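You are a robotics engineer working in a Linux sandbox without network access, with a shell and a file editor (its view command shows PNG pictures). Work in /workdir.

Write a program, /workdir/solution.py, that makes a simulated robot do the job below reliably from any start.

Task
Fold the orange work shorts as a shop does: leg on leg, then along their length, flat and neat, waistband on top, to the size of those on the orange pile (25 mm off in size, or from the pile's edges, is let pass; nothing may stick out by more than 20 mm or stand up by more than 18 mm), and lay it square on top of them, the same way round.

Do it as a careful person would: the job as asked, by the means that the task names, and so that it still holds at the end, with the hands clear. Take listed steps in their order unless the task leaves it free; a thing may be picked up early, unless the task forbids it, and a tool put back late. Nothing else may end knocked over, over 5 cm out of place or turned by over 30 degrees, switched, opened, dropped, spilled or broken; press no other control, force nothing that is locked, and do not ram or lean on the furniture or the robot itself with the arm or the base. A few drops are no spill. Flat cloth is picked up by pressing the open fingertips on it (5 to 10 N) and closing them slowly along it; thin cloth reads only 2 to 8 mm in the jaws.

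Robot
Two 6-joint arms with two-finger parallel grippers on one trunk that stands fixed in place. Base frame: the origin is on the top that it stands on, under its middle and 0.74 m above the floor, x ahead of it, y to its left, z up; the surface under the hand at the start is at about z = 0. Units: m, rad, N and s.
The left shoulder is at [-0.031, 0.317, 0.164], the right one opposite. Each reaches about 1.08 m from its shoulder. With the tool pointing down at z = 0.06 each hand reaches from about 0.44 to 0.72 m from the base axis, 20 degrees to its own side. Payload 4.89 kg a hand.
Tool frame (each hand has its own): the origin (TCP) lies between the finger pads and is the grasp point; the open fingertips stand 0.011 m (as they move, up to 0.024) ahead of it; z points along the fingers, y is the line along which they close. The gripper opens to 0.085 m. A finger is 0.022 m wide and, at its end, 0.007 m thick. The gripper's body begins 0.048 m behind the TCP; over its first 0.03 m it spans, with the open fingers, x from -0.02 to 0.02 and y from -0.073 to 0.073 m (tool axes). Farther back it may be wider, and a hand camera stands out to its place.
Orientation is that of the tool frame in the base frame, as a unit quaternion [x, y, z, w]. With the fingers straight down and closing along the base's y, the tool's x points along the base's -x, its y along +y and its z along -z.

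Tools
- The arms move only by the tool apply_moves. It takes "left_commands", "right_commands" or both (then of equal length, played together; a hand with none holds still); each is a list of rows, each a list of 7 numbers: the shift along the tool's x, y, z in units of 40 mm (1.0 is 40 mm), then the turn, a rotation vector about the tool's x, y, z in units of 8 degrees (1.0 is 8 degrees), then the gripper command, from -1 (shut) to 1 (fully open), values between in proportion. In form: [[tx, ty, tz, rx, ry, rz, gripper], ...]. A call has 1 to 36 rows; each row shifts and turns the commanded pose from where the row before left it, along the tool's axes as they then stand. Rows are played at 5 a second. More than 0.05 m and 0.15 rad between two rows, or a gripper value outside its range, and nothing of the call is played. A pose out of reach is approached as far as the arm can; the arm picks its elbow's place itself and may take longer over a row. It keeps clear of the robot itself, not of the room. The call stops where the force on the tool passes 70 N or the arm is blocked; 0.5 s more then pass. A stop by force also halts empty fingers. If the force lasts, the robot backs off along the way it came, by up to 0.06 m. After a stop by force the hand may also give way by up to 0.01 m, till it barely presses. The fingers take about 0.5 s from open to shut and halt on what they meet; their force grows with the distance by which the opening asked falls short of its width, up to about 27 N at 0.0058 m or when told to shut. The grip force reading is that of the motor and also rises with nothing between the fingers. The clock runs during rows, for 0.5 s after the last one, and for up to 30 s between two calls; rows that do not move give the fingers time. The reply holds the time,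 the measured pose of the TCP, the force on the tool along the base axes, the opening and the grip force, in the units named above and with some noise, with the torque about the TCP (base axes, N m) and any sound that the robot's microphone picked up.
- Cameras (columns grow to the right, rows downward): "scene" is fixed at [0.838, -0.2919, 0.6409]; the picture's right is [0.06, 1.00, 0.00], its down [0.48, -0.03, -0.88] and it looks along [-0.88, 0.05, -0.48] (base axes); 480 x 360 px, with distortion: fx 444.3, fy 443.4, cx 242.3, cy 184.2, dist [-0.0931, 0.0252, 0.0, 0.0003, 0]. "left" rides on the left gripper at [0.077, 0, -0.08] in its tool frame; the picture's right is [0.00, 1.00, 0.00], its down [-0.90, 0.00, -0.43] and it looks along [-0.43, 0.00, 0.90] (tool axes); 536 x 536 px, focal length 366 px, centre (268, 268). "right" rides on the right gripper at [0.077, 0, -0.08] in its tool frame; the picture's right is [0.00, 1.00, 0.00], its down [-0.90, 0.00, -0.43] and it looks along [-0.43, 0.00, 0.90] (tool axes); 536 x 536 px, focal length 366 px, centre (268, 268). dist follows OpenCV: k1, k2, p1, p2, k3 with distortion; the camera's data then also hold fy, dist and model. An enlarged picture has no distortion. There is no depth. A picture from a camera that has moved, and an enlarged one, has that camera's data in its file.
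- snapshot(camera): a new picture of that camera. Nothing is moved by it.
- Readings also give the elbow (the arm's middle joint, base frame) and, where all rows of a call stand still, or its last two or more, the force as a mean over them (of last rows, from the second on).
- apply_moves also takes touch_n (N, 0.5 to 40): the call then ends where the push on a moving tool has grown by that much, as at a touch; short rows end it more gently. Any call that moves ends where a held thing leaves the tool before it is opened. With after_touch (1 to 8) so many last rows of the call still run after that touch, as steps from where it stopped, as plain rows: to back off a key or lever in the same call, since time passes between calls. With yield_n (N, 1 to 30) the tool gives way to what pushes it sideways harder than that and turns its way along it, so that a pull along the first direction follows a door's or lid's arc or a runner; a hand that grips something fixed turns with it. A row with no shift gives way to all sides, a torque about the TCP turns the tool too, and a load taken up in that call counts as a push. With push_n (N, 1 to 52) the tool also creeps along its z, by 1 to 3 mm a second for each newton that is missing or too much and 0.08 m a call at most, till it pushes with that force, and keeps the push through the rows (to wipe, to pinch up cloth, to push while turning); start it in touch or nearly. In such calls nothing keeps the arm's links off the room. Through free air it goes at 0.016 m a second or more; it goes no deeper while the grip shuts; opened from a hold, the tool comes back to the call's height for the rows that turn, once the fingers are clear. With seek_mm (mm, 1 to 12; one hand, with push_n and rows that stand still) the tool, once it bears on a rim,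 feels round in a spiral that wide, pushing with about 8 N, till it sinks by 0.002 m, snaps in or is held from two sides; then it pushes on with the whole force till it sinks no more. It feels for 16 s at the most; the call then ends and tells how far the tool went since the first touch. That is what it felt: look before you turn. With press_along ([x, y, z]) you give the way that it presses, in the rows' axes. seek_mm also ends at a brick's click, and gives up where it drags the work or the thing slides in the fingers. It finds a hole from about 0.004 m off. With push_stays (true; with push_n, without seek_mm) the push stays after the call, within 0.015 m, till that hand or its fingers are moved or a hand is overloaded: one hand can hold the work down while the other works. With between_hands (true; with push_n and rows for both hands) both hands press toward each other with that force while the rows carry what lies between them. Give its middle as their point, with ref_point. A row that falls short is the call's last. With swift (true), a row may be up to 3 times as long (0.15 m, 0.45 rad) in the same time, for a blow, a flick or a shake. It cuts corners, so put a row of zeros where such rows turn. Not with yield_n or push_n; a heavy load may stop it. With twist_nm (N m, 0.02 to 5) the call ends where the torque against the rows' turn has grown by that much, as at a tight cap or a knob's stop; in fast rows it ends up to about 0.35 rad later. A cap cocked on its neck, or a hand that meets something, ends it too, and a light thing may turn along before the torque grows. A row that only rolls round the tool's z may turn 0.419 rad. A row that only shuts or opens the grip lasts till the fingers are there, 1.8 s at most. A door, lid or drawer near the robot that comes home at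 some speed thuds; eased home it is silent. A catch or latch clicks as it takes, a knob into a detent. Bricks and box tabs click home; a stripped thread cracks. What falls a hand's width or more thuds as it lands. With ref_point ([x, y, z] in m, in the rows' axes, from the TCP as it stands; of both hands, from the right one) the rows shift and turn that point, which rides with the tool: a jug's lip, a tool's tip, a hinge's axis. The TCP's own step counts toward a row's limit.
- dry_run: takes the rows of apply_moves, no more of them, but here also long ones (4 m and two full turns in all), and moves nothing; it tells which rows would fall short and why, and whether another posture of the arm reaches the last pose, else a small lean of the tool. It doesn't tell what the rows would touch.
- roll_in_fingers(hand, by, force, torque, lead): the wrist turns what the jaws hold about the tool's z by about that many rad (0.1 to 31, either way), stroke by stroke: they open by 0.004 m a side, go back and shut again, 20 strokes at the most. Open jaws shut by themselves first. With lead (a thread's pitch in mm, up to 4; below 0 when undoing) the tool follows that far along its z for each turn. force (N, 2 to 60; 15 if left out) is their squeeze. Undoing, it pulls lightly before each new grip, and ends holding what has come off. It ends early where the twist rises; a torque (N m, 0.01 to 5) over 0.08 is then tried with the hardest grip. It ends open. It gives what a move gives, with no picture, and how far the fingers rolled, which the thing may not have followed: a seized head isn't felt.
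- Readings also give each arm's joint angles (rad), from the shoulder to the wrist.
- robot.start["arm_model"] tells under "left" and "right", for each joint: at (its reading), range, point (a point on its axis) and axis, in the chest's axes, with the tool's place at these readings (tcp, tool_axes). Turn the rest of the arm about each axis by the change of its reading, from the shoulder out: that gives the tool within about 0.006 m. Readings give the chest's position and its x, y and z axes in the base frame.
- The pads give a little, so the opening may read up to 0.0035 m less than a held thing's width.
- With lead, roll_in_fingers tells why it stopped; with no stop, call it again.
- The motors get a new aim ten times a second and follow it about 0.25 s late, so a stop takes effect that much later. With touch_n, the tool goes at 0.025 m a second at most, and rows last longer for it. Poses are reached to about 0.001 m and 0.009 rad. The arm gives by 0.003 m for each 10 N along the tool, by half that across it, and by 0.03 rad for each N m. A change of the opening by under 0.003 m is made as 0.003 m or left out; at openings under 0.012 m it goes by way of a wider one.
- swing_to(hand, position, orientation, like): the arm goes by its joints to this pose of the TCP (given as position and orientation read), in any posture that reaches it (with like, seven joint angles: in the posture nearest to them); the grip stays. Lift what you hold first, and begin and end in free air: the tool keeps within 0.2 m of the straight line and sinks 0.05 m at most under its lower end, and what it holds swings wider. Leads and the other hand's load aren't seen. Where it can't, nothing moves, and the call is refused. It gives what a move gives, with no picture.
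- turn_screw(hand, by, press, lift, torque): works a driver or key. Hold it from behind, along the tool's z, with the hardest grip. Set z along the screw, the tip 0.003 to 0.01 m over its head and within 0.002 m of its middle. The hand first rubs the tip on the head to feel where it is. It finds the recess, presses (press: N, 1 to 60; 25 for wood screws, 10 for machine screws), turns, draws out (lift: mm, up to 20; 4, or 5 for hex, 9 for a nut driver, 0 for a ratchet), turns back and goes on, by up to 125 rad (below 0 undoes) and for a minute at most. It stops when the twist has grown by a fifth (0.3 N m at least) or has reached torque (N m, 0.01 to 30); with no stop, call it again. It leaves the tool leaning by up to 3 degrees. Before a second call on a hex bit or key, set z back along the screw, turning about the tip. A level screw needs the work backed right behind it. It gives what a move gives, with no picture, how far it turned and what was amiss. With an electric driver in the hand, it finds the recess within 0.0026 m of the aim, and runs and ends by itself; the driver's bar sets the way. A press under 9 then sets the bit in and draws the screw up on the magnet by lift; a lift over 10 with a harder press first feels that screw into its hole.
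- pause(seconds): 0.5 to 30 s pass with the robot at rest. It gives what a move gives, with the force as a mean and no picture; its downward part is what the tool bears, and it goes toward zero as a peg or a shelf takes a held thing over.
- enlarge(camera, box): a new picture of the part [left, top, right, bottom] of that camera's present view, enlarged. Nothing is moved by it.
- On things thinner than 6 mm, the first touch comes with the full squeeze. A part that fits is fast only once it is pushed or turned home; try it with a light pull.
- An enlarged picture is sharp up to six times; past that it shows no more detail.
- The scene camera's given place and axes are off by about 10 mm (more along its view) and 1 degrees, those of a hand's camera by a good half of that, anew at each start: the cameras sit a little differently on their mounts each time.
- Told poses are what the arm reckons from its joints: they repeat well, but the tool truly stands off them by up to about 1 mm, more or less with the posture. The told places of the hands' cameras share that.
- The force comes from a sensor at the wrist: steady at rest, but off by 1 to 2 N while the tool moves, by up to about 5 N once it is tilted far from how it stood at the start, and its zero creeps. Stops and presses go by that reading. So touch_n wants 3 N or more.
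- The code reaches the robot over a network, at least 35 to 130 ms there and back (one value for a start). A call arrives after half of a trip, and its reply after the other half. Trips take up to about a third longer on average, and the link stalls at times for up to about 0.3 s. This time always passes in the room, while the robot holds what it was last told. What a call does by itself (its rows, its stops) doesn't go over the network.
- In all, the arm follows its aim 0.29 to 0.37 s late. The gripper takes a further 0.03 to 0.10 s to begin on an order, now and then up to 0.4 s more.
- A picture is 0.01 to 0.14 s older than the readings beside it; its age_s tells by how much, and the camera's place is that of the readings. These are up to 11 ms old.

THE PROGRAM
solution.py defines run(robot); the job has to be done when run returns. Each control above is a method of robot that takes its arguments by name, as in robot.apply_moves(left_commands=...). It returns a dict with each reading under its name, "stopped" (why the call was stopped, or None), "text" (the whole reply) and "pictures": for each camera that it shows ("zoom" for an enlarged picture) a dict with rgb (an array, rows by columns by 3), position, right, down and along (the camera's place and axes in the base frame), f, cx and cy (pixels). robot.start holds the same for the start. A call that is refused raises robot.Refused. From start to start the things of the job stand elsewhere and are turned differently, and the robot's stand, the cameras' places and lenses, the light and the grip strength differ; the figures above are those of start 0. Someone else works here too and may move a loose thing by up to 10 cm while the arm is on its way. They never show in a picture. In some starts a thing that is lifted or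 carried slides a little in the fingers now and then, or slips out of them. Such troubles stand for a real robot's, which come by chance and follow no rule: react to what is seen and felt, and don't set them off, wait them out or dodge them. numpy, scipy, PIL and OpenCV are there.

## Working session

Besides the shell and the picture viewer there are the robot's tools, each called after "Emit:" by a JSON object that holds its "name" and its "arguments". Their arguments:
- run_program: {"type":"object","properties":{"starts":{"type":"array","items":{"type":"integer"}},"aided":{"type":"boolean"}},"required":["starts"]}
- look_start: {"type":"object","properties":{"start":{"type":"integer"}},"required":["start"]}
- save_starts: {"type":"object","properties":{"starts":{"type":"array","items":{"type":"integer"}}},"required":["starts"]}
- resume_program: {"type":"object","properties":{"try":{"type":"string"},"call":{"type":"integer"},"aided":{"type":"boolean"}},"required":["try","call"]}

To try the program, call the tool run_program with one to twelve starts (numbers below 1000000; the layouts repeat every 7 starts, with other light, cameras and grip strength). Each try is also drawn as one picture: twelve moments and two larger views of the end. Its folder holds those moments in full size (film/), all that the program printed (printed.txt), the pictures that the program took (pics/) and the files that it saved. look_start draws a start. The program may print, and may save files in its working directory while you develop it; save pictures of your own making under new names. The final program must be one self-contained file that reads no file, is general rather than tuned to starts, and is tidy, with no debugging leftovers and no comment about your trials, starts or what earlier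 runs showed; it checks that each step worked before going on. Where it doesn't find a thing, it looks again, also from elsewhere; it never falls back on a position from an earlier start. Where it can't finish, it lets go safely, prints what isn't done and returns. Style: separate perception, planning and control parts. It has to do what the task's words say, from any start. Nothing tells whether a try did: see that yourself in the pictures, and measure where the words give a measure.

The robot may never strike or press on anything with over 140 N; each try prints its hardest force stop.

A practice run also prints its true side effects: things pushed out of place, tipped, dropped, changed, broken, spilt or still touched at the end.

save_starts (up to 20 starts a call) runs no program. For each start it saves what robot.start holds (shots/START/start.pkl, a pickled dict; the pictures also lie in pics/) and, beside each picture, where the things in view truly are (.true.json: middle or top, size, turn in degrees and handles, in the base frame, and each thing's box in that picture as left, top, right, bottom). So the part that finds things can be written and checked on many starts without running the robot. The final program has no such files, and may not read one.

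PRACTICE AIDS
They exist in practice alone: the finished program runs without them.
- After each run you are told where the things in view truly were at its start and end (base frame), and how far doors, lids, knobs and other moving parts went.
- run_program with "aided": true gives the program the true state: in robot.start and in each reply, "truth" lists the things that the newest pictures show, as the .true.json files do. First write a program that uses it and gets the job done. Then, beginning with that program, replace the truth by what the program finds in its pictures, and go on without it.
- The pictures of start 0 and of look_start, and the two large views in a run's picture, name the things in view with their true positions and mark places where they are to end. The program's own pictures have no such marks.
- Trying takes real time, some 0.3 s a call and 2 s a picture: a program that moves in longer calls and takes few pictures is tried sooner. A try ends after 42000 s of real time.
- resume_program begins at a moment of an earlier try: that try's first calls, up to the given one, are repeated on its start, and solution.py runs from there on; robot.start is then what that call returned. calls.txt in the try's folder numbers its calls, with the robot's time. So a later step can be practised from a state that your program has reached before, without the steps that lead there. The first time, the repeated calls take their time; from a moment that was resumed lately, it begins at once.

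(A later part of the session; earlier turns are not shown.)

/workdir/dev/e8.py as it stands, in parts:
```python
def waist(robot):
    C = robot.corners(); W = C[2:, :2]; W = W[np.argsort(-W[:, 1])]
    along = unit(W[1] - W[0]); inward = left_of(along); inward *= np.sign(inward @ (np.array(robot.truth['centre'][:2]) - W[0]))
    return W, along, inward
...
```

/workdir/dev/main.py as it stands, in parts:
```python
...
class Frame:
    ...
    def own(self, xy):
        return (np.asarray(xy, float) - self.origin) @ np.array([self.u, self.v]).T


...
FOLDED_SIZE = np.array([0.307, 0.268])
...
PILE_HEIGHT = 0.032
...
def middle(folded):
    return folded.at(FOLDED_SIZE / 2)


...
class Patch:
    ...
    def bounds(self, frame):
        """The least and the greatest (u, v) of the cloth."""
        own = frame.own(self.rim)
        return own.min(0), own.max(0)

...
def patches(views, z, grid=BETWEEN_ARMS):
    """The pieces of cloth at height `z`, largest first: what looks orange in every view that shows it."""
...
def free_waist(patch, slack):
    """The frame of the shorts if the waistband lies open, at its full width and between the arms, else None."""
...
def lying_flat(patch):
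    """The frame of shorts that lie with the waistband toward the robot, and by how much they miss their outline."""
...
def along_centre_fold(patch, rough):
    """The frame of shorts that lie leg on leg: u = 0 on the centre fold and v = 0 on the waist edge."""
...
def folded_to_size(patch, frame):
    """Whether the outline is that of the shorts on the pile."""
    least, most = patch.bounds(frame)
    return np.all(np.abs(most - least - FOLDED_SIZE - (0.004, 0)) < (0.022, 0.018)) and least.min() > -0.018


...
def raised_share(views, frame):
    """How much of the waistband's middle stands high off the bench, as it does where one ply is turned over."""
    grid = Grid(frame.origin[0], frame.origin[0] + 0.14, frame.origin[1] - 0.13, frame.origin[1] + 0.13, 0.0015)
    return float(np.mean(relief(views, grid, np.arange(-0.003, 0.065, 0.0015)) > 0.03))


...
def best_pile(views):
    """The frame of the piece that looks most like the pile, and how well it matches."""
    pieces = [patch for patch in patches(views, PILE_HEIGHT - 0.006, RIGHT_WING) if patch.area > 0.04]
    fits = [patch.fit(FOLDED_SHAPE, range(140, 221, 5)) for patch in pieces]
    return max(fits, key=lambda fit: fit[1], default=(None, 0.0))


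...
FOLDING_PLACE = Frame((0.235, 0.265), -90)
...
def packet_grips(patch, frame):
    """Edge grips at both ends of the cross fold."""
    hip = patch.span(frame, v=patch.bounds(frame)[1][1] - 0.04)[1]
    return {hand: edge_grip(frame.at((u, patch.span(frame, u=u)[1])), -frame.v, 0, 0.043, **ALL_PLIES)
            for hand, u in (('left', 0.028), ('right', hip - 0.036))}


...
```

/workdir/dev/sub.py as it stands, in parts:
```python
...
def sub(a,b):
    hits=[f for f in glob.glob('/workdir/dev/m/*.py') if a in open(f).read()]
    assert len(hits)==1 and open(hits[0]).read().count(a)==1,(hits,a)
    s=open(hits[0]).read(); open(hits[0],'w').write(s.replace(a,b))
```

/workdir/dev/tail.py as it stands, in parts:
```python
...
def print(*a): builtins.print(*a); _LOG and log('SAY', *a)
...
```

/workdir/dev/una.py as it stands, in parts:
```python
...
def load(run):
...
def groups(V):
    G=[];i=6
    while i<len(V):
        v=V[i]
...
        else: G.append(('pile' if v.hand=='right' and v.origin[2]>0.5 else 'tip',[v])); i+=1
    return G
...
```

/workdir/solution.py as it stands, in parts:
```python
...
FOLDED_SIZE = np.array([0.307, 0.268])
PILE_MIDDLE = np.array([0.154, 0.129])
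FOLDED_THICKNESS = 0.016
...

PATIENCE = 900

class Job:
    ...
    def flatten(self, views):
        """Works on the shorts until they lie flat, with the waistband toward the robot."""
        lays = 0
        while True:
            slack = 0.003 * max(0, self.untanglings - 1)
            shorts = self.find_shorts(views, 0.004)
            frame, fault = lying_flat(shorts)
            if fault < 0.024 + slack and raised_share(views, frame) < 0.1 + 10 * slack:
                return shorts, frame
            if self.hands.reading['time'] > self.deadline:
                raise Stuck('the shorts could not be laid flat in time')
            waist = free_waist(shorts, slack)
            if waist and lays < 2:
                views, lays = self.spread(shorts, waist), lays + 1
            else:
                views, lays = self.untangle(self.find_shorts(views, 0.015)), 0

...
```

```bash
cd /workdir && for d in runs/024_*; do t=$(tail -1 $d/calls.txt | cut -c1-60); echo "== $d | $t"; cut -c1-170 $d/printed.txt; done 2>&1; cat dev/unb.py; cat dev/una.py; ls runs/024_start175 runs/024_start175/pics | head -30; head -20 runs/024_start175/calls.txt
```

```text
== runs/024_start168 | 113 247.4 s snapshot
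The shorts lie folded on the pile.
== runs/024_start169 | 449 1000.9 s snapshot
Taking the job up again: the shorts do not lie flat on the pile
The shorts lie folded on the pile.
== runs/024_start170 | 334 773.1 s snapshot
The shorts lie folded on the pile.
== runs/024_start171 | 113 249.8 s snapshot
The shorts lie folded on the pile.
== runs/024_start172 | 113 239.8 s snapshot
The shorts lie folded on the pile.
== runs/024_start173 | 140 299.5 s snapshot
The shorts lie folded on the pile.
== runs/024_start174 | 114 255.9 s snapshot
The shorts lie folded on the pile.
== runs/024_start175 | 429 981.0 s apply_moves
Taking the job up again: the shorts do not lie square on the pile
Taking the job up again: a ply slid out of the fingers
Taking the job up again: the folded shorts are not of the size of those on the pile
Not done: the shorts are not folded on the pile, because the shorts could not be laid flat in time.
== runs/024_start176 | 102 223.6 s snapshot
The shorts lie folded on the pile.
== runs/024_start177 | 201 437.4 s snapshot
Taking the job up again: stopped in row 4 (left hand): the held thing left the tool; the commanded pose is now the measured one
The shorts lie folded on the pile.
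== runs/024_start178 | 113 243.4 s snapshot
The shorts lie folded on the pile.
== runs/024_start179 | 262 572.2 s snapshot
Taking the job up again: the folded shorts are not of the size of those on the pile
Taking the job up again: stopped in row 5 (right hand): the held thing left the tool; the commanded pose is now the measured one
The shorts lie folded on the pile.
import sys; __name__='m'
exec(open('/workdir/dev/una.py').read())
ims=[]
for s in sys.argv[2:]:
    s,*rg=s.split(':'); lo,hi=(int(rg[0]),int(rg[1])) if rg else (0,9999)
    G=groups(load(f'/workdir/runs/{sys.argv[1]}_start{s}')); n=0
    for kind,vs in G:
        if kind=='tip': n+=1
        if kind=='pair':
            if lo<=vs[0].k<=hi: ims.append(ortho(vs,Grid(0.0,0.62,-0.42,0.42,float(os.environ.get('STEP',0.0033))),0.005,f'{s} #{vs[0].k} tips {n}'))
            n=0
Image.fromarray(tile(ims,int(os.environ.get('C',7)))).save('/workdir/pics/a.png')
import sys,glob,json,os,pickle
exec(open('/workdir/dev/main.py').read())
from PIL import Image
np.set_printoptions(precision=3,suppress=True,linewidth=200)
def load(run):
    out=[]
    for f in sorted(glob.glob(run+'/pics/*.json')):
        k,cam=os.path.basename(f)[:-5].split('_')[:2]
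        if int(k)==0 or cam not in HANDS: continue
        p=json.load(open(f)); p['rgb']=np.array(Image.open(f[:-5]+'.png').convert('RGB')); v=View(p,cam,OPEN); v.k=int(k); out.append(v)
    out.sort(key=lambda v:v.k)
    ef=run+'/errors_off.pkl'
    if not os.path.exists(ef): pickle.dump(mount_errors(out[:6]),open(ef,'wb'))
    e=pickle.load(open(ef,'rb'))
    return [v.corrected(e[v.hand]) for v in out]
def ortho(vs,grid,z,label=''):
    acc=np.zeros((*grid.x.shape,3)); w=np.zeros(grid.x.shape)
    for v in vs:
        c=(grid.sample(v,v.clear()*255,z)==255)*1.0/(1e-3+np.hypot(grid.x-v.origin[0],grid.y-v.origin[1]))**4
        acc+=grid.sample(v,v.rgb,z)*c[...,None]; w+=c
    im=np.clip(acc/np.maximum(w,1e-9)[...,None]*1.25,0,255).astype(np.uint8).copy(); cv2.putText(im,label,(3,13),0,0.45,(255,255,0),1); return im
def tile(ims,c):
    h=max(i.shape[0] for i in ims); w=max(i.shape[1] for i in ims); S=np.zeros((h*-(-len(ims)//c),w*c,3),np.uint8)
    for n,i in enumerate(ims): S[n//c*h:n//c*h+i.shape[0],n%c*w:n%c*w+i.shape[1]]=i
    return S
def groups(V):
    G=[];i=6
    while i<len(V):
        v=V[i]
        if v.hand=='left' and i+1<len(V) and V[i+1].hand=='right' and V[i+1].k-v.k<=2 and V[i+1].origin[2]>0.5: G.append(('pair',V[i:i+2])); i+=2
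        elif v.hand=='right' and v.origin[2]<0.445 and i+3<len(V) and all(x.hand=='right' and x.origin[2]<0.445 for x in V[i:i+4]) and V[i+3].k-v.k<=8: G.append(('scan',V[i:i+4])); i+=4
        else: G.append(('pile' if v.hand=='right' and v.origin[2]>0.5 else 'tip',[v])); i+=1
    return G
if __name__=='__main__':
    ims=[];rel=[]
    for run in sorted(glob.glob(f'/workdir/runs/{sys.argv[1]}_*')):
        s=run.split('start')[1]
        if len(sys.argv)>2 and s not in sys.argv[2:]: continue
        G=groups(load(run)); sc=[i for i,g in enumerate(G) if g[0]=='scan']
        if not sc: print(s,'no scan'); continue
        for i in (sc if os.environ.get('ALL') else sc[-1:]):
            pile,m=best_pile([g for g in G[:i] if g[0]=='pile'][-1][1]); vs=G[i][1]; xy=middle(pile)
            grid=Grid(xy[0]-0.18,xy[0]+0.18,xy[1]-0.2,xy[1]+0.2,0.0015); H=relief(vs,grid,PILE_HEIGHT+np.arange(-0.005,0.06,0.0015))
            mk=ndimage.binary_opening(ndimage.binary_fill_holes(H>0.0335),iterations=2); q=pile.own(np.stack([grid.x[mk],grid.y[mk]],1))
            lo,hi=patches(vs,PILE_HEIGHT+0.012)[0].bounds(pile)
            print(s,vs[0].k,'match',round(m,2),'top',round(H.max(),4),'median',round(np.median(H[mk]),4),'| packet',q.min(0),q.max(0),'size',np.ptp(q,axis=0),'| all orange',lo,hi)
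            g2=Grid(xy[0]-0.18,xy[0]+0.18,xy[1]-0.2,xy[1]+0.2,0.001); im=ortho(vs,g2,0.048,f'{s} #{vs[0].k} top {H.max():.3f}')
            cv2.polylines(im,[g2.cells(pile.at(FOLDED_SHAPE)).round().astype(np.int32)],True,(255,255,0),1); ims.append(im)
            r=cv2.applyColorMap(np.clip((H-0.032)/0.045*255,0,255).astype(np.uint8),cv2.COLORMAP_TURBO)[...,::-1].copy(); r=cv2.resize(r,None,fx=1.5,fy=1.5); cv2.putText(r,s,(3,13),0,0.45,(255,255,255),1); rel.append(r)
    Image.fromarray(tile(ims,4)).save('/workdir/pics/a.png'); Image.fromarray(tile(rel,4)).save('/workdir/pics/b.png')
runs/024_start175:
calls.txt
errors_off.pkl
film
film.png
pics
printed.txt
solution.py

runs/024_start175/pics:
000_left.json
000_left.png
000_right.json
000_right.png
000_scene.json
000_scene.png
003_left.json
003_left.png
004_right.json
004_right.png
007_left.json
007_left.png
008_right.json
008_right.png
010_left.json
010_left.png
011_right.json
011_right.png
016_left.json
016_left.png
1 1.4 s apply_moves
2 3.6 s apply_moves
3 3.7 s snapshot
4 3.8 s snapshot
5 6.0 s apply_moves
6 6.0 s snapshot
7 6.2 s snapshot
8 8.3 s apply_moves
9 8.4 s snapshot
10 8.5 s snapshot
11 10.8 s apply_moves
12 14.9 s apply_moves
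13 19.5 s apply_moves
14 19.6 s snapshot
15 23.9 s apply_moves
16 25.6 s apply_moves
17 27.0 s apply_moves
18 31.6 s apply_moves
19 31.7 s snapshot
20 35.3 s apply_moves
```

```bash
cd /workdir && time ALL=1 python3 dev/una.py 024 2>&1 | cut -c1-200
```

```text
168 96 match 0.87 top 0.078 median 0.0525 | packet [-0.013 -0.007] [0.291 0.27 ] size [0.303 0.277] | all orange [-0.008 -0.007] [0.298 0.269]
168 110 match 0.87 top 0.066 median 0.051 | packet [-0.012 -0.009] [0.292 0.281] size [0.304 0.289] | all orange [-0.008 -0.008] [0.298 0.279]
168 122 match 0.87 top 0.0585 median 0.051 | packet [-0.011 -0.008] [0.291 0.281] size [0.302 0.289] | all orange [-0.006 -0.008] [0.298 0.279]
169 96 match 0.94 top 0.075 median 0.051 | packet [-0.014 -0.013] [0.299 0.273] size [0.313 0.286] | all orange [-0.015 -0.011] [0.293 0.273]
169 110 match 0.94 top 0.0915 median 0.0555 | packet [-0.011 -0.013] [0.298 0.262] size [0.309 0.275] | all orange [-0.017 -0.011] [0.293 0.261]
169 125 match 0.94 top 0.0855 median 0.054 | packet [-0.011 -0.013] [0.299 0.257] size [0.311 0.27 ] | all orange [-0.009 -0.011] [0.293 0.259]
169 139 match 0.94 top 0.078 median 0.054 | packet [-0.011 -0.013] [0.299 0.257] size [0.311 0.27 ] | all orange [-0.009 -0.011] [0.293 0.259]
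169 152 match 0.94 top 0.072 median 0.054 | packet [-0.011 -0.013] [0.299 0.263] size [0.311 0.276] | all orange [-0.009 -0.009] [0.293 0.259]
169 166 match 0.94 top 0.0705 median 0.054 | packet [-0.011 -0.013] [0.298 0.257] size [0.309 0.27 ] | all orange [-0.009 -0.009] [0.293 0.259]
169 179 match 0.94 top 0.0705 median 0.0525 | packet [-0.011 -0.013] [0.299 0.257] size [0.311 0.27 ] | all orange [-0.009 -0.009] [0.293 0.259]
169 193 match 0.94 top 0.078 median 0.0525 | packet [-0.011 -0.014] [0.299 0.255] size [0.311 0.27 ] | all orange [-0.009 -0.011] [0.293 0.259]
169 450 match 0.97 top 0.075 median 0.0525 | packet [-0.005 -0.013] [0.304 0.268] size [0.309 0.281] | all orange [-0.005 -0.011] [0.302 0.267]
169 462 match 0.97 top 0.063 median 0.051 | packet [-0.004 -0.013] [0.304 0.273] size [0.309 0.286] | all orange [-0.003 -0.011] [0.302 0.273]
169 474 match 0.97 top 0.0615 median 0.051 | packet [-0.005 -0.012] [0.304 0.273] size [0.309 0.285] | all orange [-0.002 -0.011] [0.301 0.273]
169 485 match 0.97 top 0.0585 median 0.051 | packet [-0.005 -0.013] [0.304 0.272] size [0.309 0.285] | all orange [-0.003 -0.011] [0.302 0.273]
170 317 match 0.89 top 0.0765 median 0.0555 | packet [-0.005 -0.003] [0.298 0.273] size [0.303 0.276] | all orange [-0.006 -0.003] [0.294 0.273]
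170 330 match 0.89 top 0.0645 median 0.0525 | packet [-0.008 -0.003] [0.297 0.276] size [0.305 0.278] | all orange [-0.006 -0.003] [0.294 0.277]
170 343 match 0.89 top 0.0645 median 0.0525 | packet [-0.009 -0.003] [0.298 0.277] size [0.307 0.28 ] | all orange [-0.006 -0.003] [0.294 0.277]
170 355 match 0.89 top 0.0645 median 0.054 | packet [-0.008 -0.003] [0.297 0.276] size [0.305 0.279] | all orange [-0.006 -0.003] [0.294 0.277]
170 367 match 0.89 top 0.06 median 0.0525 | packet [-0.008 -0.003] [0.298 0.275] size [0.306 0.278] | all orange [-0.006 -0.002] [0.294 0.277]
171 96 match 0.82 top 0.0765 median 0.0495 | packet [-0.007 -0.006] [0.305 0.27 ] size [0.312 0.276] | all orange [-0.006 -0.003] [0.301 0.271]
171 110 match 0.82 top 0.0615 median 0.0495 | packet [-0.009 -0.006] [0.306 0.278] size [0.315 0.284] | all orange [-0.006 -0.005] [0.299 0.275]
171 123 match 0.82 top 0.0585 median 0.0495 | packet [-0.008 -0.006] [0.306 0.278] size [0.314 0.284] | all orange [-0.006 -0.005] [0.301 0.276]
172 96 match 0.87 top 0.0735 median 0.051 | packet [-0.005 -0.002] [0.307 0.271] size [0.312 0.273] | all orange [-0.004 -0.   ] [0.3   0.271]
172 111 match 0.87 top 0.0615 median 0.0495 | packet [-0.005 -0.002] [0.307 0.278] size [0.312 0.279] | all orange [-0.003  0.001] [0.3   0.277]
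172 123 match 0.87 top 0.057 median 0.0495 | packet [-0.006 -0.002] [0.307 0.278] size [0.313 0.279] | all orange [-0.003  0.001] [0.3   0.277]
173 104 match 0.85 top 0.0705 median 0.051 | packet [-0.002 -0.007] [0.297 0.263] size [0.299 0.271] | all orange [-0.002 -0.006] [0.302 0.259]
173 118 match 0.85 top 0.063 median 0.051 | packet [-0.002 -0.01 ] [0.298 0.262] size [0.3   0.272] | all orange [ 0.    -0.009] [0.301 0.258]
173 131 match 0.85 top 0.0795 median 0.0495 | packet [-0.003 -0.009] [0.297 0.263] size [0.3   0.272] | all orange [-0.001 -0.009] [0.301 0.259]
173 142 match 0.85 top 0.0615 median 0.051 | packet [-0.003 -0.009] [0.297 0.264] size [0.3   0.273] | all orange [-0.001 -0.009] [0.302 0.259]
173 154 match 0.85 top 0.0585 median 0.0495 | packet [-0.004 -0.009] [0.297 0.264] size [0.301 0.273] | all orange [-0.001 -0.008] [0.301 0.259]
174 98 match 0.95 top 0.0765 median 0.0525 | packet [-0.008 -0.005] [0.298 0.271] size [0.306 0.276] | all orange [-0.006 -0.003] [0.301 0.271]
174 113 match 0.95 top 0.0615 median 0.051 | packet [-0.003 -0.005] [0.298 0.272] size [0.301 0.278] | all orange [-0.004 -0.003] [0.299 0.272]
174 125 match 0.95 top 0.0585 median 0.051 | packet [-0.005 -0.005] [0.299 0.273] size [0.304 0.278] | all orange [-0.002 -0.002] [0.298 0.272]
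175 97 match 0.81 top 0.0735 median 0.0495 | packet [-0.004  0.001] [0.309 0.282] size [0.313 0.281] | all orange [-0.009  0.003] [0.307 0.285]
175 112 match 0.81 top 0.0585 median 0.048 | packet [-0.005  0.004] [0.309 0.292] size [0.314 0.287] | all orange [-0.006  0.003] [0.307 0.29 ]
176 96 match 0.91 top 0.0735 median 0.0495 | packet [-0.001 -0.007] [0.305 0.272] size [0.306 0.279] | all orange [-0.002 -0.005] [0.299 0.268]
176 110 match 0.91 top 0.0585 median 0.0495 | packet [ 0.    -0.007] [0.305 0.275] size [0.304 0.282] | all orange [-0.    -0.004] [0.3   0.272]
177 211 match 0.93 top 0.072 median 0.051 | packet [-0.006 -0.003] [0.303 0.27 ] size [0.309 0.272] | all orange [-0.008 -0.002] [0.298 0.267]
177 224 match 0.93 top 0.057 median 0.0495 | packet [-0.011 -0.003] [0.303 0.275] size [0.313 0.277] | all orange [-0.008 -0.002] [0.298 0.272]
178 96 match 0.91 top 0.0705 median 0.051 | packet [-0.006 -0.001] [0.309 0.268] size [0.315 0.269] | all orange [-0.007 -0.001] [0.305 0.268]
178 110 match 0.91 top 0.06 median 0.0495 | packet [-0.006 -0.001] [0.309 0.275] size [0.315 0.276] | all orange [-0.007 -0.001] [0.306 0.274]
178 122 match 0.91 top 0.0585 median 0.0495 | packet [-0.006 -0.001] [0.309 0.274] size [0.315 0.275] | all orange [-0.006 -0.001] [0.305 0.273]
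179 265 match 0.88 top 0.069 median 0.0525 | packet [-0.005 -0.003] [0.307 0.269] size [0.313 0.272] | all orange [-0.007 -0.   ] [0.305 0.271]
179 278 match 0.88 top 0.06 median 0.051 | packet [-0.007 -0.002] [0.309 0.273] size [0.316 0.275] | all orange [-0.004  0.002] [0.305 0.272]
179 289 match 0.88 top 0.0585 median 0.051 | packet [-0.007 -0.003] [0.309 0.272] size [0.316 0.275] | all orange [-0.006  0.   ] [0.305 0.272]
real	1m32.407s
user	1m32.196s
sys	0m1.726s
```

```bash
cd /workdir && C=7 python3 dev/unb.py 024 175 179 && python3 -c "
from PIL import Image; print(Image.open('/workdir/pics/a.png').size)"
```

```text
(1785, 1128)
```

View /workdir/pics/a.png

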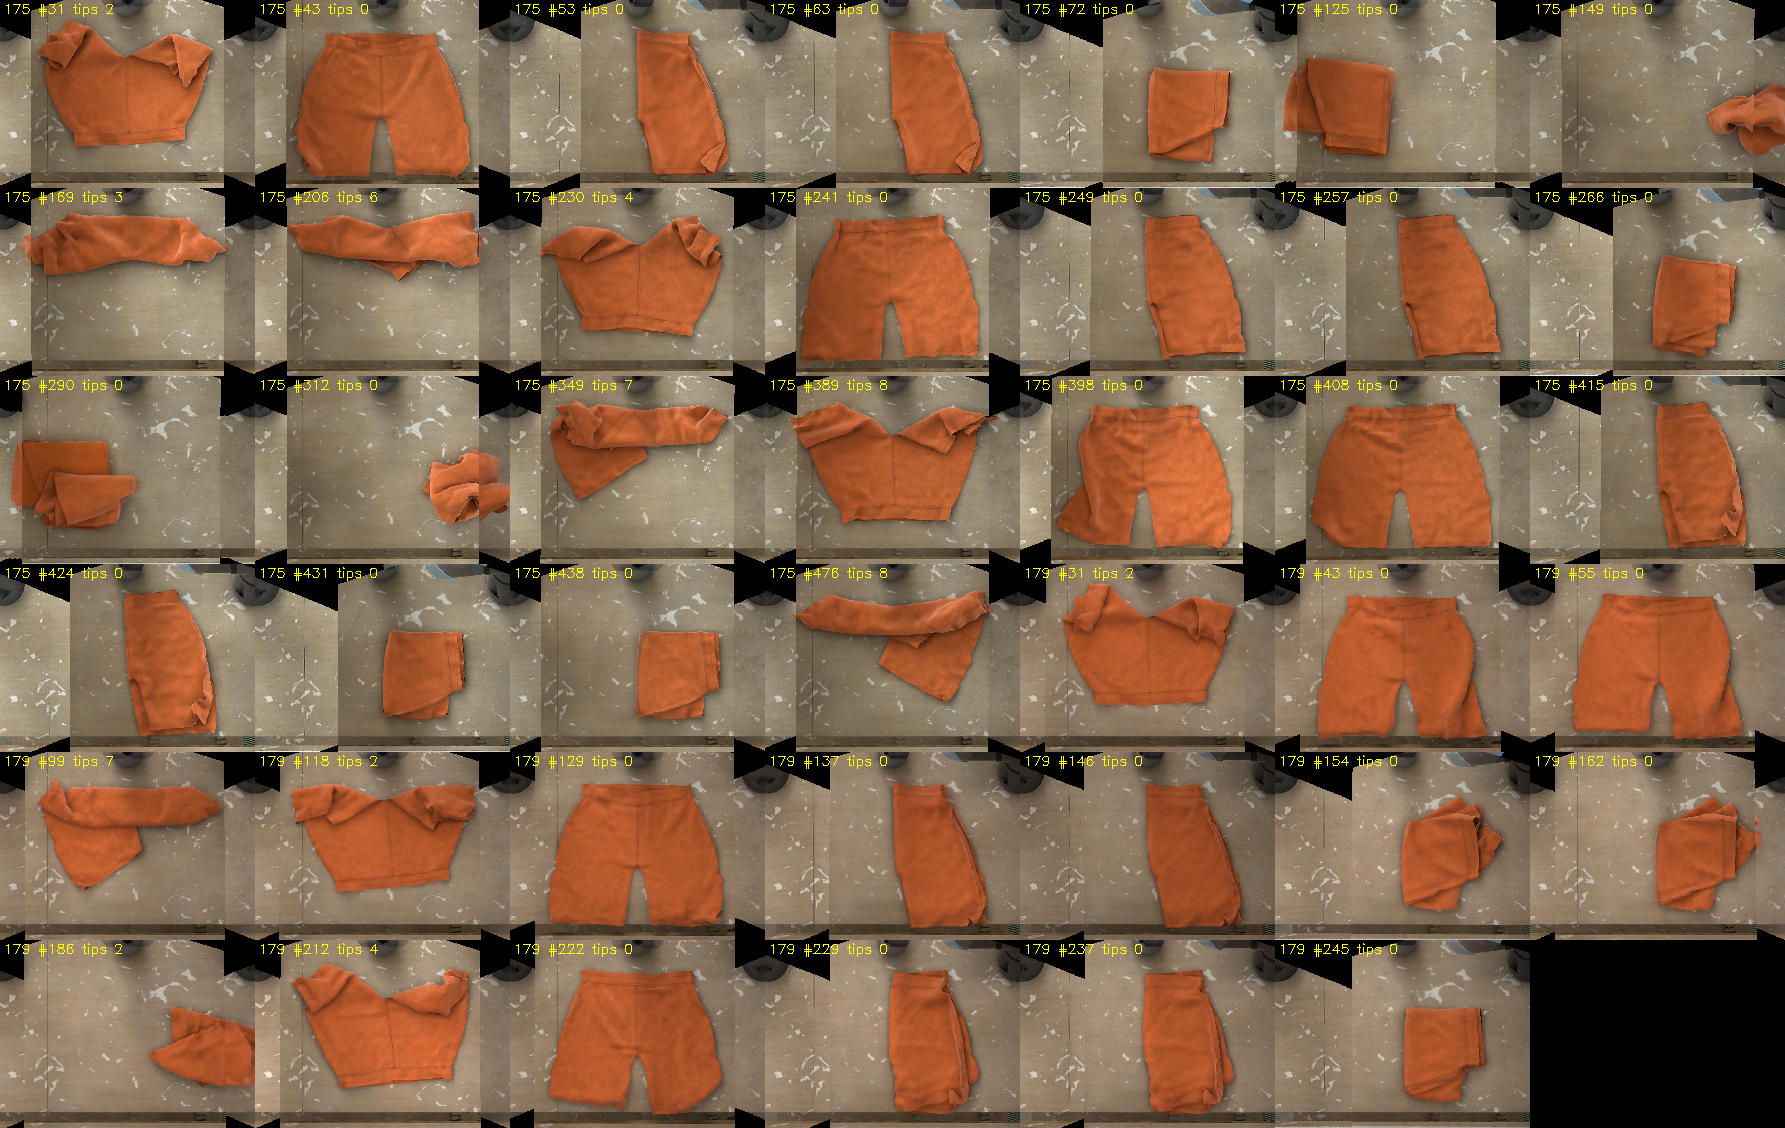

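```bash
cd /workdir && cat > dev/pk.py <<'E'
import sys; __name__='m'
exec(open('/workdir/dev/una.py').read())
for run in sorted(glob.glob(f'/workdir/runs/{sys.argv[1]}_*')):
    s=run.split('start')[1]
    G=groups(load(run))
    for i,(kind,vs) in enumerate(G):
        if kind!='pair': continue
        mid=(vs[0].origin+vs[1].origin)/2
        if abs(mid[0]-0.38)<0.012 and abs(mid[1]-0.17)<0.012:
            p=patches(vs,0.012)[0]; f=along_centre_fold(p,FOLDING_PLACE); lo,hi=p.bounds(f)
            nxt=[g for g in G[i+1:i+8] if g[0] in('scan',)]
            out=''
            if nxt and folded_to_size(p,f):
                j=G.index(nxt[0]); pile,m=best_pile([g for g in G[:j] if g[0]=='pile'][-1][1])
                a,b=patches(nxt[0][1],PILE_HEIGHT+0.012)[0].bounds(pile)
                g=packet_grips(p,f)
                out=f'-> laid {a} {b-FOLDED_SIZE} pile {middle(pile)} {pile.angle:.1f} grips {f.own(g["left"].xy)} {f.own(g["right"].xy)}'
            print(s,vs[0].k,'frame',f.origin,round(f.angle,1),'lo',lo,'hi',hi,'size',hi-lo,folded_to_size(p,f),out)
E
python3 dev/pk.py 024
```

```text
168 72 frame [0.233 0.269] -90.9 lo [-0.002 -0.005] hi [0.298 0.278] size [0.3   0.282] True -> laid [-0.008 -0.007] [-0.009  0.001] pile [ 0.359 -0.209] 177.9 grips [0.028 0.246] [0.244 0.254]
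169 72 frame [0.227 0.264] -89.3 lo [-0.004 -0.004] hi [0.307 0.28 ] size [0.31  0.284] True -> laid [-0.015 -0.011] [-0.014  0.005] pile [ 0.357 -0.214] 180.0 grips [0.028 0.243] [0.238 0.255]
169 430 frame [0.228 0.263] -91.8 lo [-0.001 -0.009] hi [0.299 0.268] size [0.301 0.277] True -> laid [-0.005 -0.011] [-0.005 -0.001] pile [ 0.344 -0.211] 186.3 grips [0.028 0.246] [0.249 0.238]
170 297 frame [0.22  0.265] -87.9 lo [-0.005 -0.002] hi [0.294 0.273] size [0.299 0.275] True -> laid [-0.006 -0.003] [-0.013  0.005] pile [ 0.356 -0.2  ] 180.6 grips [0.028 0.241] [0.229 0.256]
171 72 frame [0.233 0.265] -90.7 lo [-0.004 -0.003] hi [0.304 0.268] size [0.308 0.271] True -> laid [-0.006 -0.003] [-0.006  0.003] pile [ 0.358 -0.204] 178.7 grips [0.028 0.241] [0.24  0.247]
172 72 frame [0.234 0.265] -91.4 lo [-0.004 -0.004] hi [0.303 0.267] size [0.307 0.271] True -> laid [-0.004 -0.   ] [-0.007  0.003] pile [ 0.356 -0.203] 178.8 grips [0.028 0.245] [0.25  0.243]
173 81 frame [0.221 0.241] -87.3 lo [-0.004 -0.002] hi [0.293 0.267] size [0.297 0.269] True -> laid [-0.002 -0.006] [-0.005 -0.009] pile [ 0.358 -0.219] 178.5 grips [0.028 0.237] [0.24  0.239]
174 75 frame [0.217 0.243] -86.9 lo [-0.005 -0.003] hi [0.299 0.27 ] size [0.305 0.273] True -> laid [-0.006 -0.003] [-0.006  0.003] pile [ 0.35  -0.223] 182.5 grips [0.028 0.235] [0.239 0.246]
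175 72 frame [0.238 0.27 ] -92.0 lo [-0.003 -0.005] hi [0.297 0.266] size [0.3   0.271] True -> laid [-0.009  0.003] [-0.     0.017] pile [ 0.362 -0.201] 177.7 grips [0.028 0.25 ] [0.25  0.246]
175 266 frame [0.256 0.265] -97.1 lo [-0.003 -0.003] hi [0.31  0.263] size [0.313 0.266] True 
175 431 frame [0.229 0.271] -91.5 lo [-0.002 -0.006] hi [0.285 0.267] size [0.287 0.273] False 
176 72 frame [0.238 0.271] -93.1 lo [-0.006 -0.004] hi [0.292 0.272] size [0.298 0.276] True -> laid [-0.002 -0.005] [-0.008 -0.   ] pile [ 0.354 -0.208] 181.1 grips [0.028 0.244] [0.249 0.243]
177 189 frame [0.257 0.27 ] -98.2 lo [-0.002 -0.004] hi [0.298 0.266] size [0.3  0.27] True -> laid [-0.008 -0.002] [-0.009 -0.001] pile [ 0.354 -0.218] 180.5 grips [0.028 0.243] [0.254 0.24 ]
178 72 frame [0.239 0.268] -92.0 lo [-0.003 -0.003] hi [0.305 0.265] size [0.307 0.268] True -> laid [-0.007 -0.001] [-0.002 -0.   ] pile [ 0.355 -0.205] 178.7 grips [0.028 0.249] [0.245 0.242]
179 154 frame [0.147 0.251] -70.7 lo [-0.021 -0.03 ] hi [0.32  0.348] size [0.341 0.378] False 
179 245 frame [0.225 0.262] -89.0 lo [-0.005 -0.007] hi [0.304 0.264] size [0.31  0.271] True -> laid [-0.007 -0.   ] [-0.002  0.003] pile [ 0.359 -0.198] 178.4 grips [0.028 0.241] [0.257 0.247]
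```

```bash
cd /workdir && cat > dev/fl.py <<'E'
import sys; __name__='m'
exec(open('/workdir/dev/una.py').read())
for run in sorted(glob.glob(f'/workdir/runs/{sys.argv[1]}_*')):
    s=run.split('start')[1]
    G=groups(load(run)); n=0; out=[]
    for i,(kind,vs) in enumerate(G):
        if kind=='tip': n+=1
        if kind!='pair': continue
        mid=(vs[0].origin+vs[1].origin)/2
        if abs(mid[1])<0.012:
            ps=patches(vs,0.004)
            if not ps: continue
            p=ps[0]
            if abs(mid[0]-0.32)<0.012:
                f,fault=lying_flat(p); out.append(f'#{vs[0].k} lay fault {fault:.3f} raised {raised_share(vs,f):.2f}')
            elif n>1:
                need=[sl for sl in (0,0.003,0.006,0.009,0.015,0.03) if free_waist(p,sl)]
                out.append(f'#{vs[0].k} unt({n}) waist@{need[0] if need else None}')
        n=0
    print(s,' | '.join(out),flush=True)
E
python3 dev/fl.py 024
```

```text
168 #31 unt(2) waist@0 | #44 lay fault 0.011 raised 0.04
169 #31 unt(2) waist@0 | #43 lay fault 0.010 raised 0.02 | #276 unt(10) waist@None | #319 unt(10) waist@None | #356 unt(7) waist@None | #380 unt(4) waist@None | #397 unt(2) waist@0.003 | #407 lay fault 0.034 raised 0.25
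170 #55 unt(6) waist@None | #100 unt(7) waist@None | #140 unt(7) waist@None | #182 unt(9) waist@None | #213 unt(5) waist@0 | #223 lay fault 0.042 raised 0.03 | #233 lay fault 0.049 raised 0.01 | #264 unt(5) waist@0 | #273 lay fault 0.014 raised 0.00
171 #31 unt(2) waist@0 | #43 lay fault 0.020 raised 0.01
172 #31 unt(2) waist@0 | #43 lay fault 0.014 raised 0.01
173 #38 unt(3) waist@0 | #50 lay fault 0.016 raised 0.01
174 #32 unt(2) waist@0 | #45 lay fault 0.022 raised 0.04
175 #31 unt(2) waist@0 | #43 lay fault 0.008 raised 0.01 | #169 unt(3) waist@None | #206 unt(6) waist@None | #230 unt(4) waist@0 | #241 lay fault 0.011 raised 0.01 | #349 unt(7) waist@None | #389 unt(8) waist@0 | #398 lay fault 0.057 raised 0.00 | #408 lay fault 0.007 raised 0.01 | #476 unt(8) waist@None
176 #31 unt(2) waist@0 | #43 lay fault 0.012 raised 0.04
177 #31 unt(2) waist@None | #59 unt(3) waist@None | #106 unt(5) waist@None | #133 unt(4) waist@None | #152 unt(2) waist@0 | #163 lay fault 0.009 raised 0.04
178 #31 unt(2) waist@0 | #43 lay fault 0.020 raised 0.01
179 #31 unt(2) waist@0 | #43 lay fault 0.039 raised 0.03 | #55 lay fault 0.032 raised 0.02 | #99 unt(7) waist@None | #118 unt(2) waist@0 | #129 lay fault 0.012 raised 0.02 | #186 unt(2) waist@None | #212 unt(4) waist@0 | #222 lay fault 0.009 raised 0.02
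```

```bash
cd /workdir && C=4 STEP=0.0018 python3 dev/unb.py 024 169:395:432 && cp pics/a.png pics/c.png && python3 dev/una.py 024 169 170 177 179 | cut -c1-120
```

```text
169 485 match 0.97 top 0.0585 median 0.051 | packet [-0.005 -0.013] [0.304 0.272] size [0.309 0.285] | all orange [-0.00
170 367 match 0.89 top 0.06 median 0.0525 | packet [-0.008 -0.003] [0.298 0.275] size [0.306 0.278] | all orange [-0.006
177 224 match 0.93 top 0.057 median 0.0495 | packet [-0.011 -0.003] [0.303 0.275] size [0.313 0.277] | all orange [-0.00
179 289 match 0.88 top 0.0585 median 0.051 | packet [-0.007 -0.003] [0.309 0.272] size [0.316 0.275] | all orange [-0.00
```

View /workdir/pics/c.png

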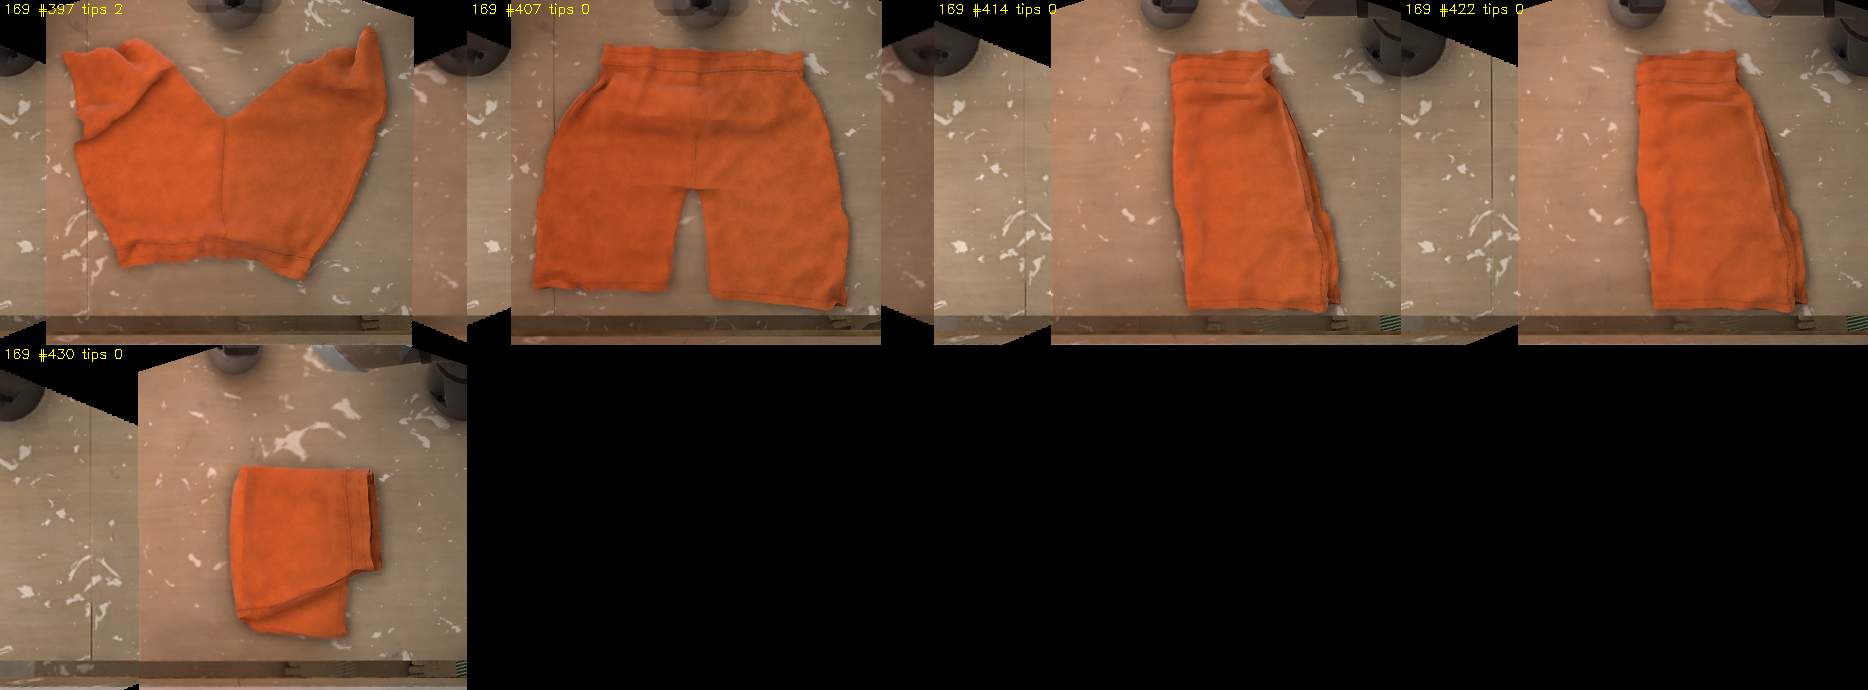

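View /workdir/pics/a.png

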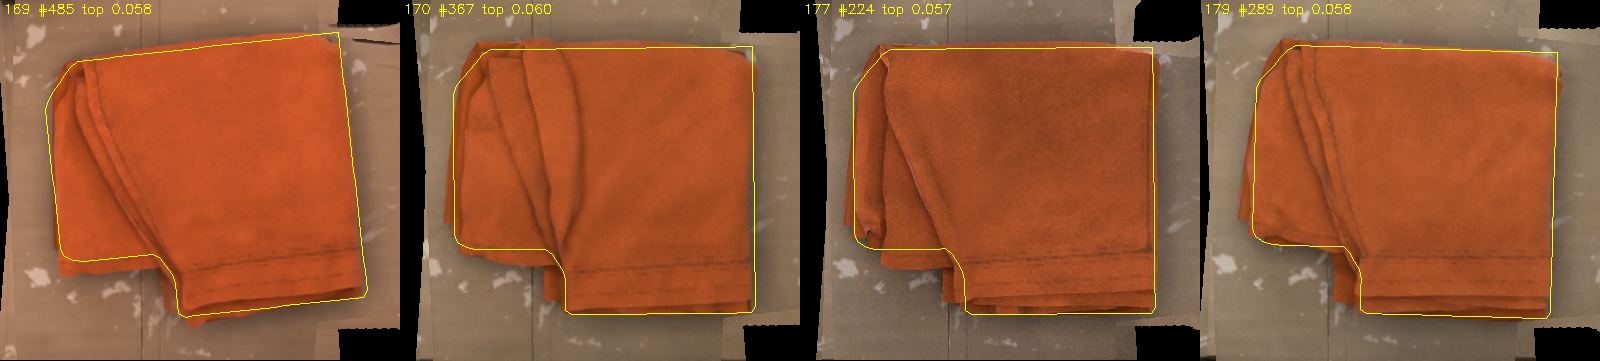

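```bash
cd /workdir && C=4 STEP=0.0016 python3 dev/unb.py 024 170:270:300 && cp pics/a.png pics/c.png && python3 dev/una.py 024 168 171 172 173 174 176 178 175 | cut -c1-120
```

```text
168 122 match 0.87 top 0.0585 median 0.051 | packet [-0.011 -0.008] [0.291 0.281] size [0.302 0.289] | all orange [-0.00
171 123 match 0.82 top 0.0585 median 0.0495 | packet [-0.008 -0.006] [0.306 0.278] size [0.314 0.284] | all orange [-0.0
172 123 match 0.87 top 0.057 median 0.0495 | packet [-0.006 -0.002] [0.307 0.278] size [0.313 0.279] | all orange [-0.00
173 154 match 0.85 top 0.0585 median 0.0495 | packet [-0.004 -0.009] [0.297 0.264] size [0.301 0.273] | all orange [-0.0
174 125 match 0.95 top 0.0585 median 0.051 | packet [-0.005 -0.005] [0.299 0.273] size [0.304 0.278] | all orange [-0.00
175 112 match 0.81 top 0.0585 median 0.048 | packet [-0.005  0.004] [0.309 0.292] size [0.314 0.287] | all orange [-0.00
176 110 match 0.91 top 0.0585 median 0.0495 | packet [ 0.    -0.007] [0.305 0.275] size [0.304 0.282] | all orange [-0. 
178 122 match 0.91 top 0.0585 median 0.0495 | packet [-0.006 -0.001] [0.309 0.274] size [0.315 0.275] | all orange [-0.0
```

View /workdir/pics/c.png

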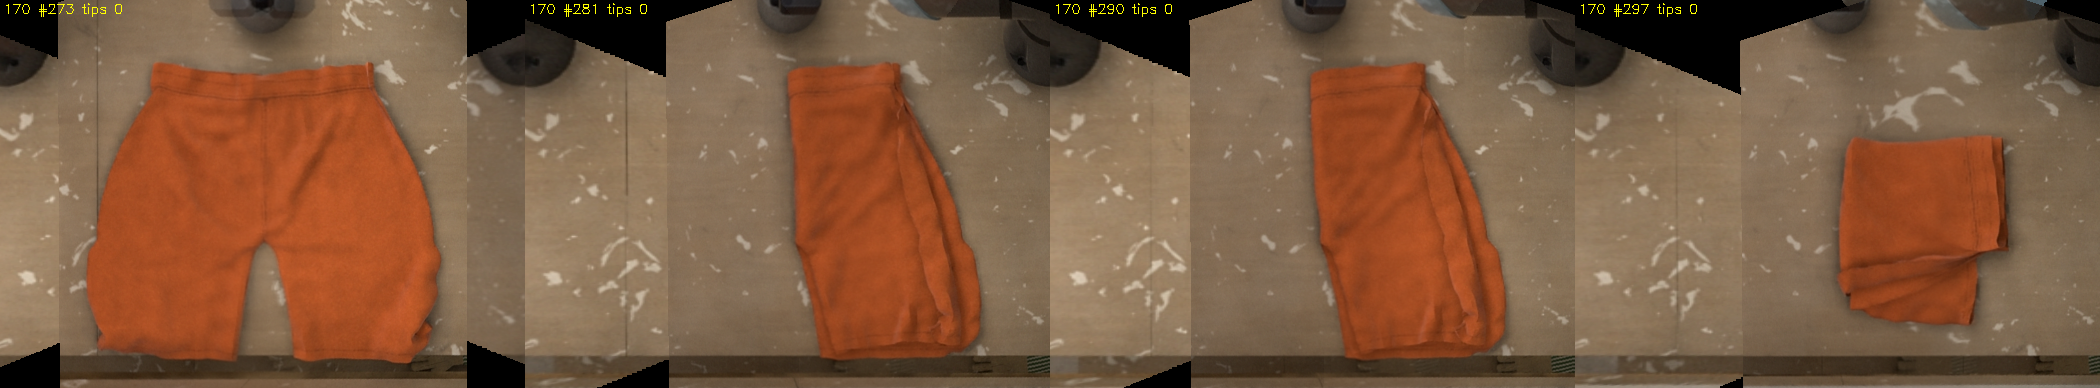

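View /workdir/pics/a.png

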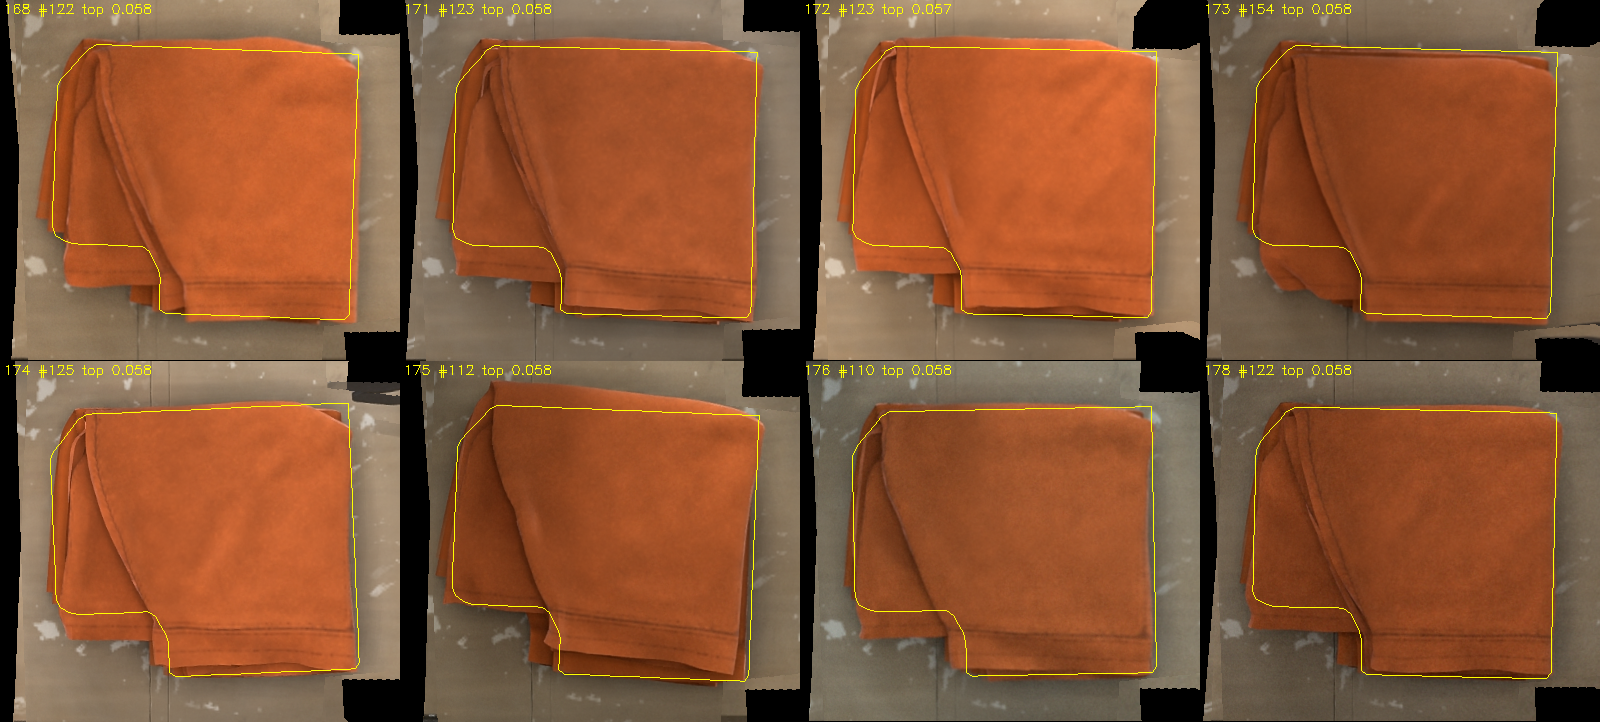

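```bash
cd /workdir && cat dev/sub.py dev/build.sh && mkdir -p dev/old/m24 && cp dev/m/*.py dev/old/m24/ && python3 - <<'E'
exec(open('/workdir/dev/sub.py').read())
sub("PATIENCE = 900","PATIENCE = 1400")
sub("PILE_MIDDLE = np.array([0.154, 0.129])","PILE_MIDDLE = np.array([0.154, 0.127])")
sub("""        lays = 0
        while True:
            slack = 0.003 * max(0, self.untanglings - 1)
""","""        lays, earlier = 0, self.untanglings
        while True:
            slack = 0.003 * max(0, self.untanglings - earlier - 1)
""")
E
sh dev/build.sh && diff solution.py dev/old/solution_024.py; sh dev/build.sh v24; (ST=6 timeout 500 python3 dev/t11.py 2>&1 | grep -E '!!!!|^(SAY|CRASH|Taking|Not|The)|Error|line' | head -20); sh dev/build.sh; diff solution.py dev/old/solution_024.py | wc -l; python3 -m pyflakes solution.py 2>&1 | head
```

```text
import glob
def sub(a,b):
    hits=[f for f in glob.glob('/workdir/dev/m/*.py') if a in open(f).read()]
    assert len(hits)==1 and open(hits[0]).read().count(a)==1,(hits,a)
    s=open(hits[0]).read(); open(hits[0],'w').write(s.replace(a,b))
#!/bin/sh
cd /workdir; cat dev/m/[a-e]_*.py > dev/main.py
if [ -n "$1" ]; then cat dev/main.py dev/tail.py dev/$1.py > solution.py; else cp dev/main.py solution.py; fi
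96c96
< PILE_MIDDLE = np.array([0.154, 0.127])
---
> PILE_MIDDLE = np.array([0.154, 0.129])
1017c1017
< PATIENCE = 1400
---
> PATIENCE = 900
1054c1054
<         lays, earlier = 0, self.untanglings
---
>         lays = 0
1056c1056
<             slack = 0.003 * max(0, self.untanglings - earlier - 1)
---
>             slack = 0.003 * max(0, self.untanglings - 1)
  !!!! {'r.bracket': (0.014, 9)} ['do', 'fold_legs', 'press']
The shorts lie folded on the pile.
16
python3.13: No module named pyflakes
```

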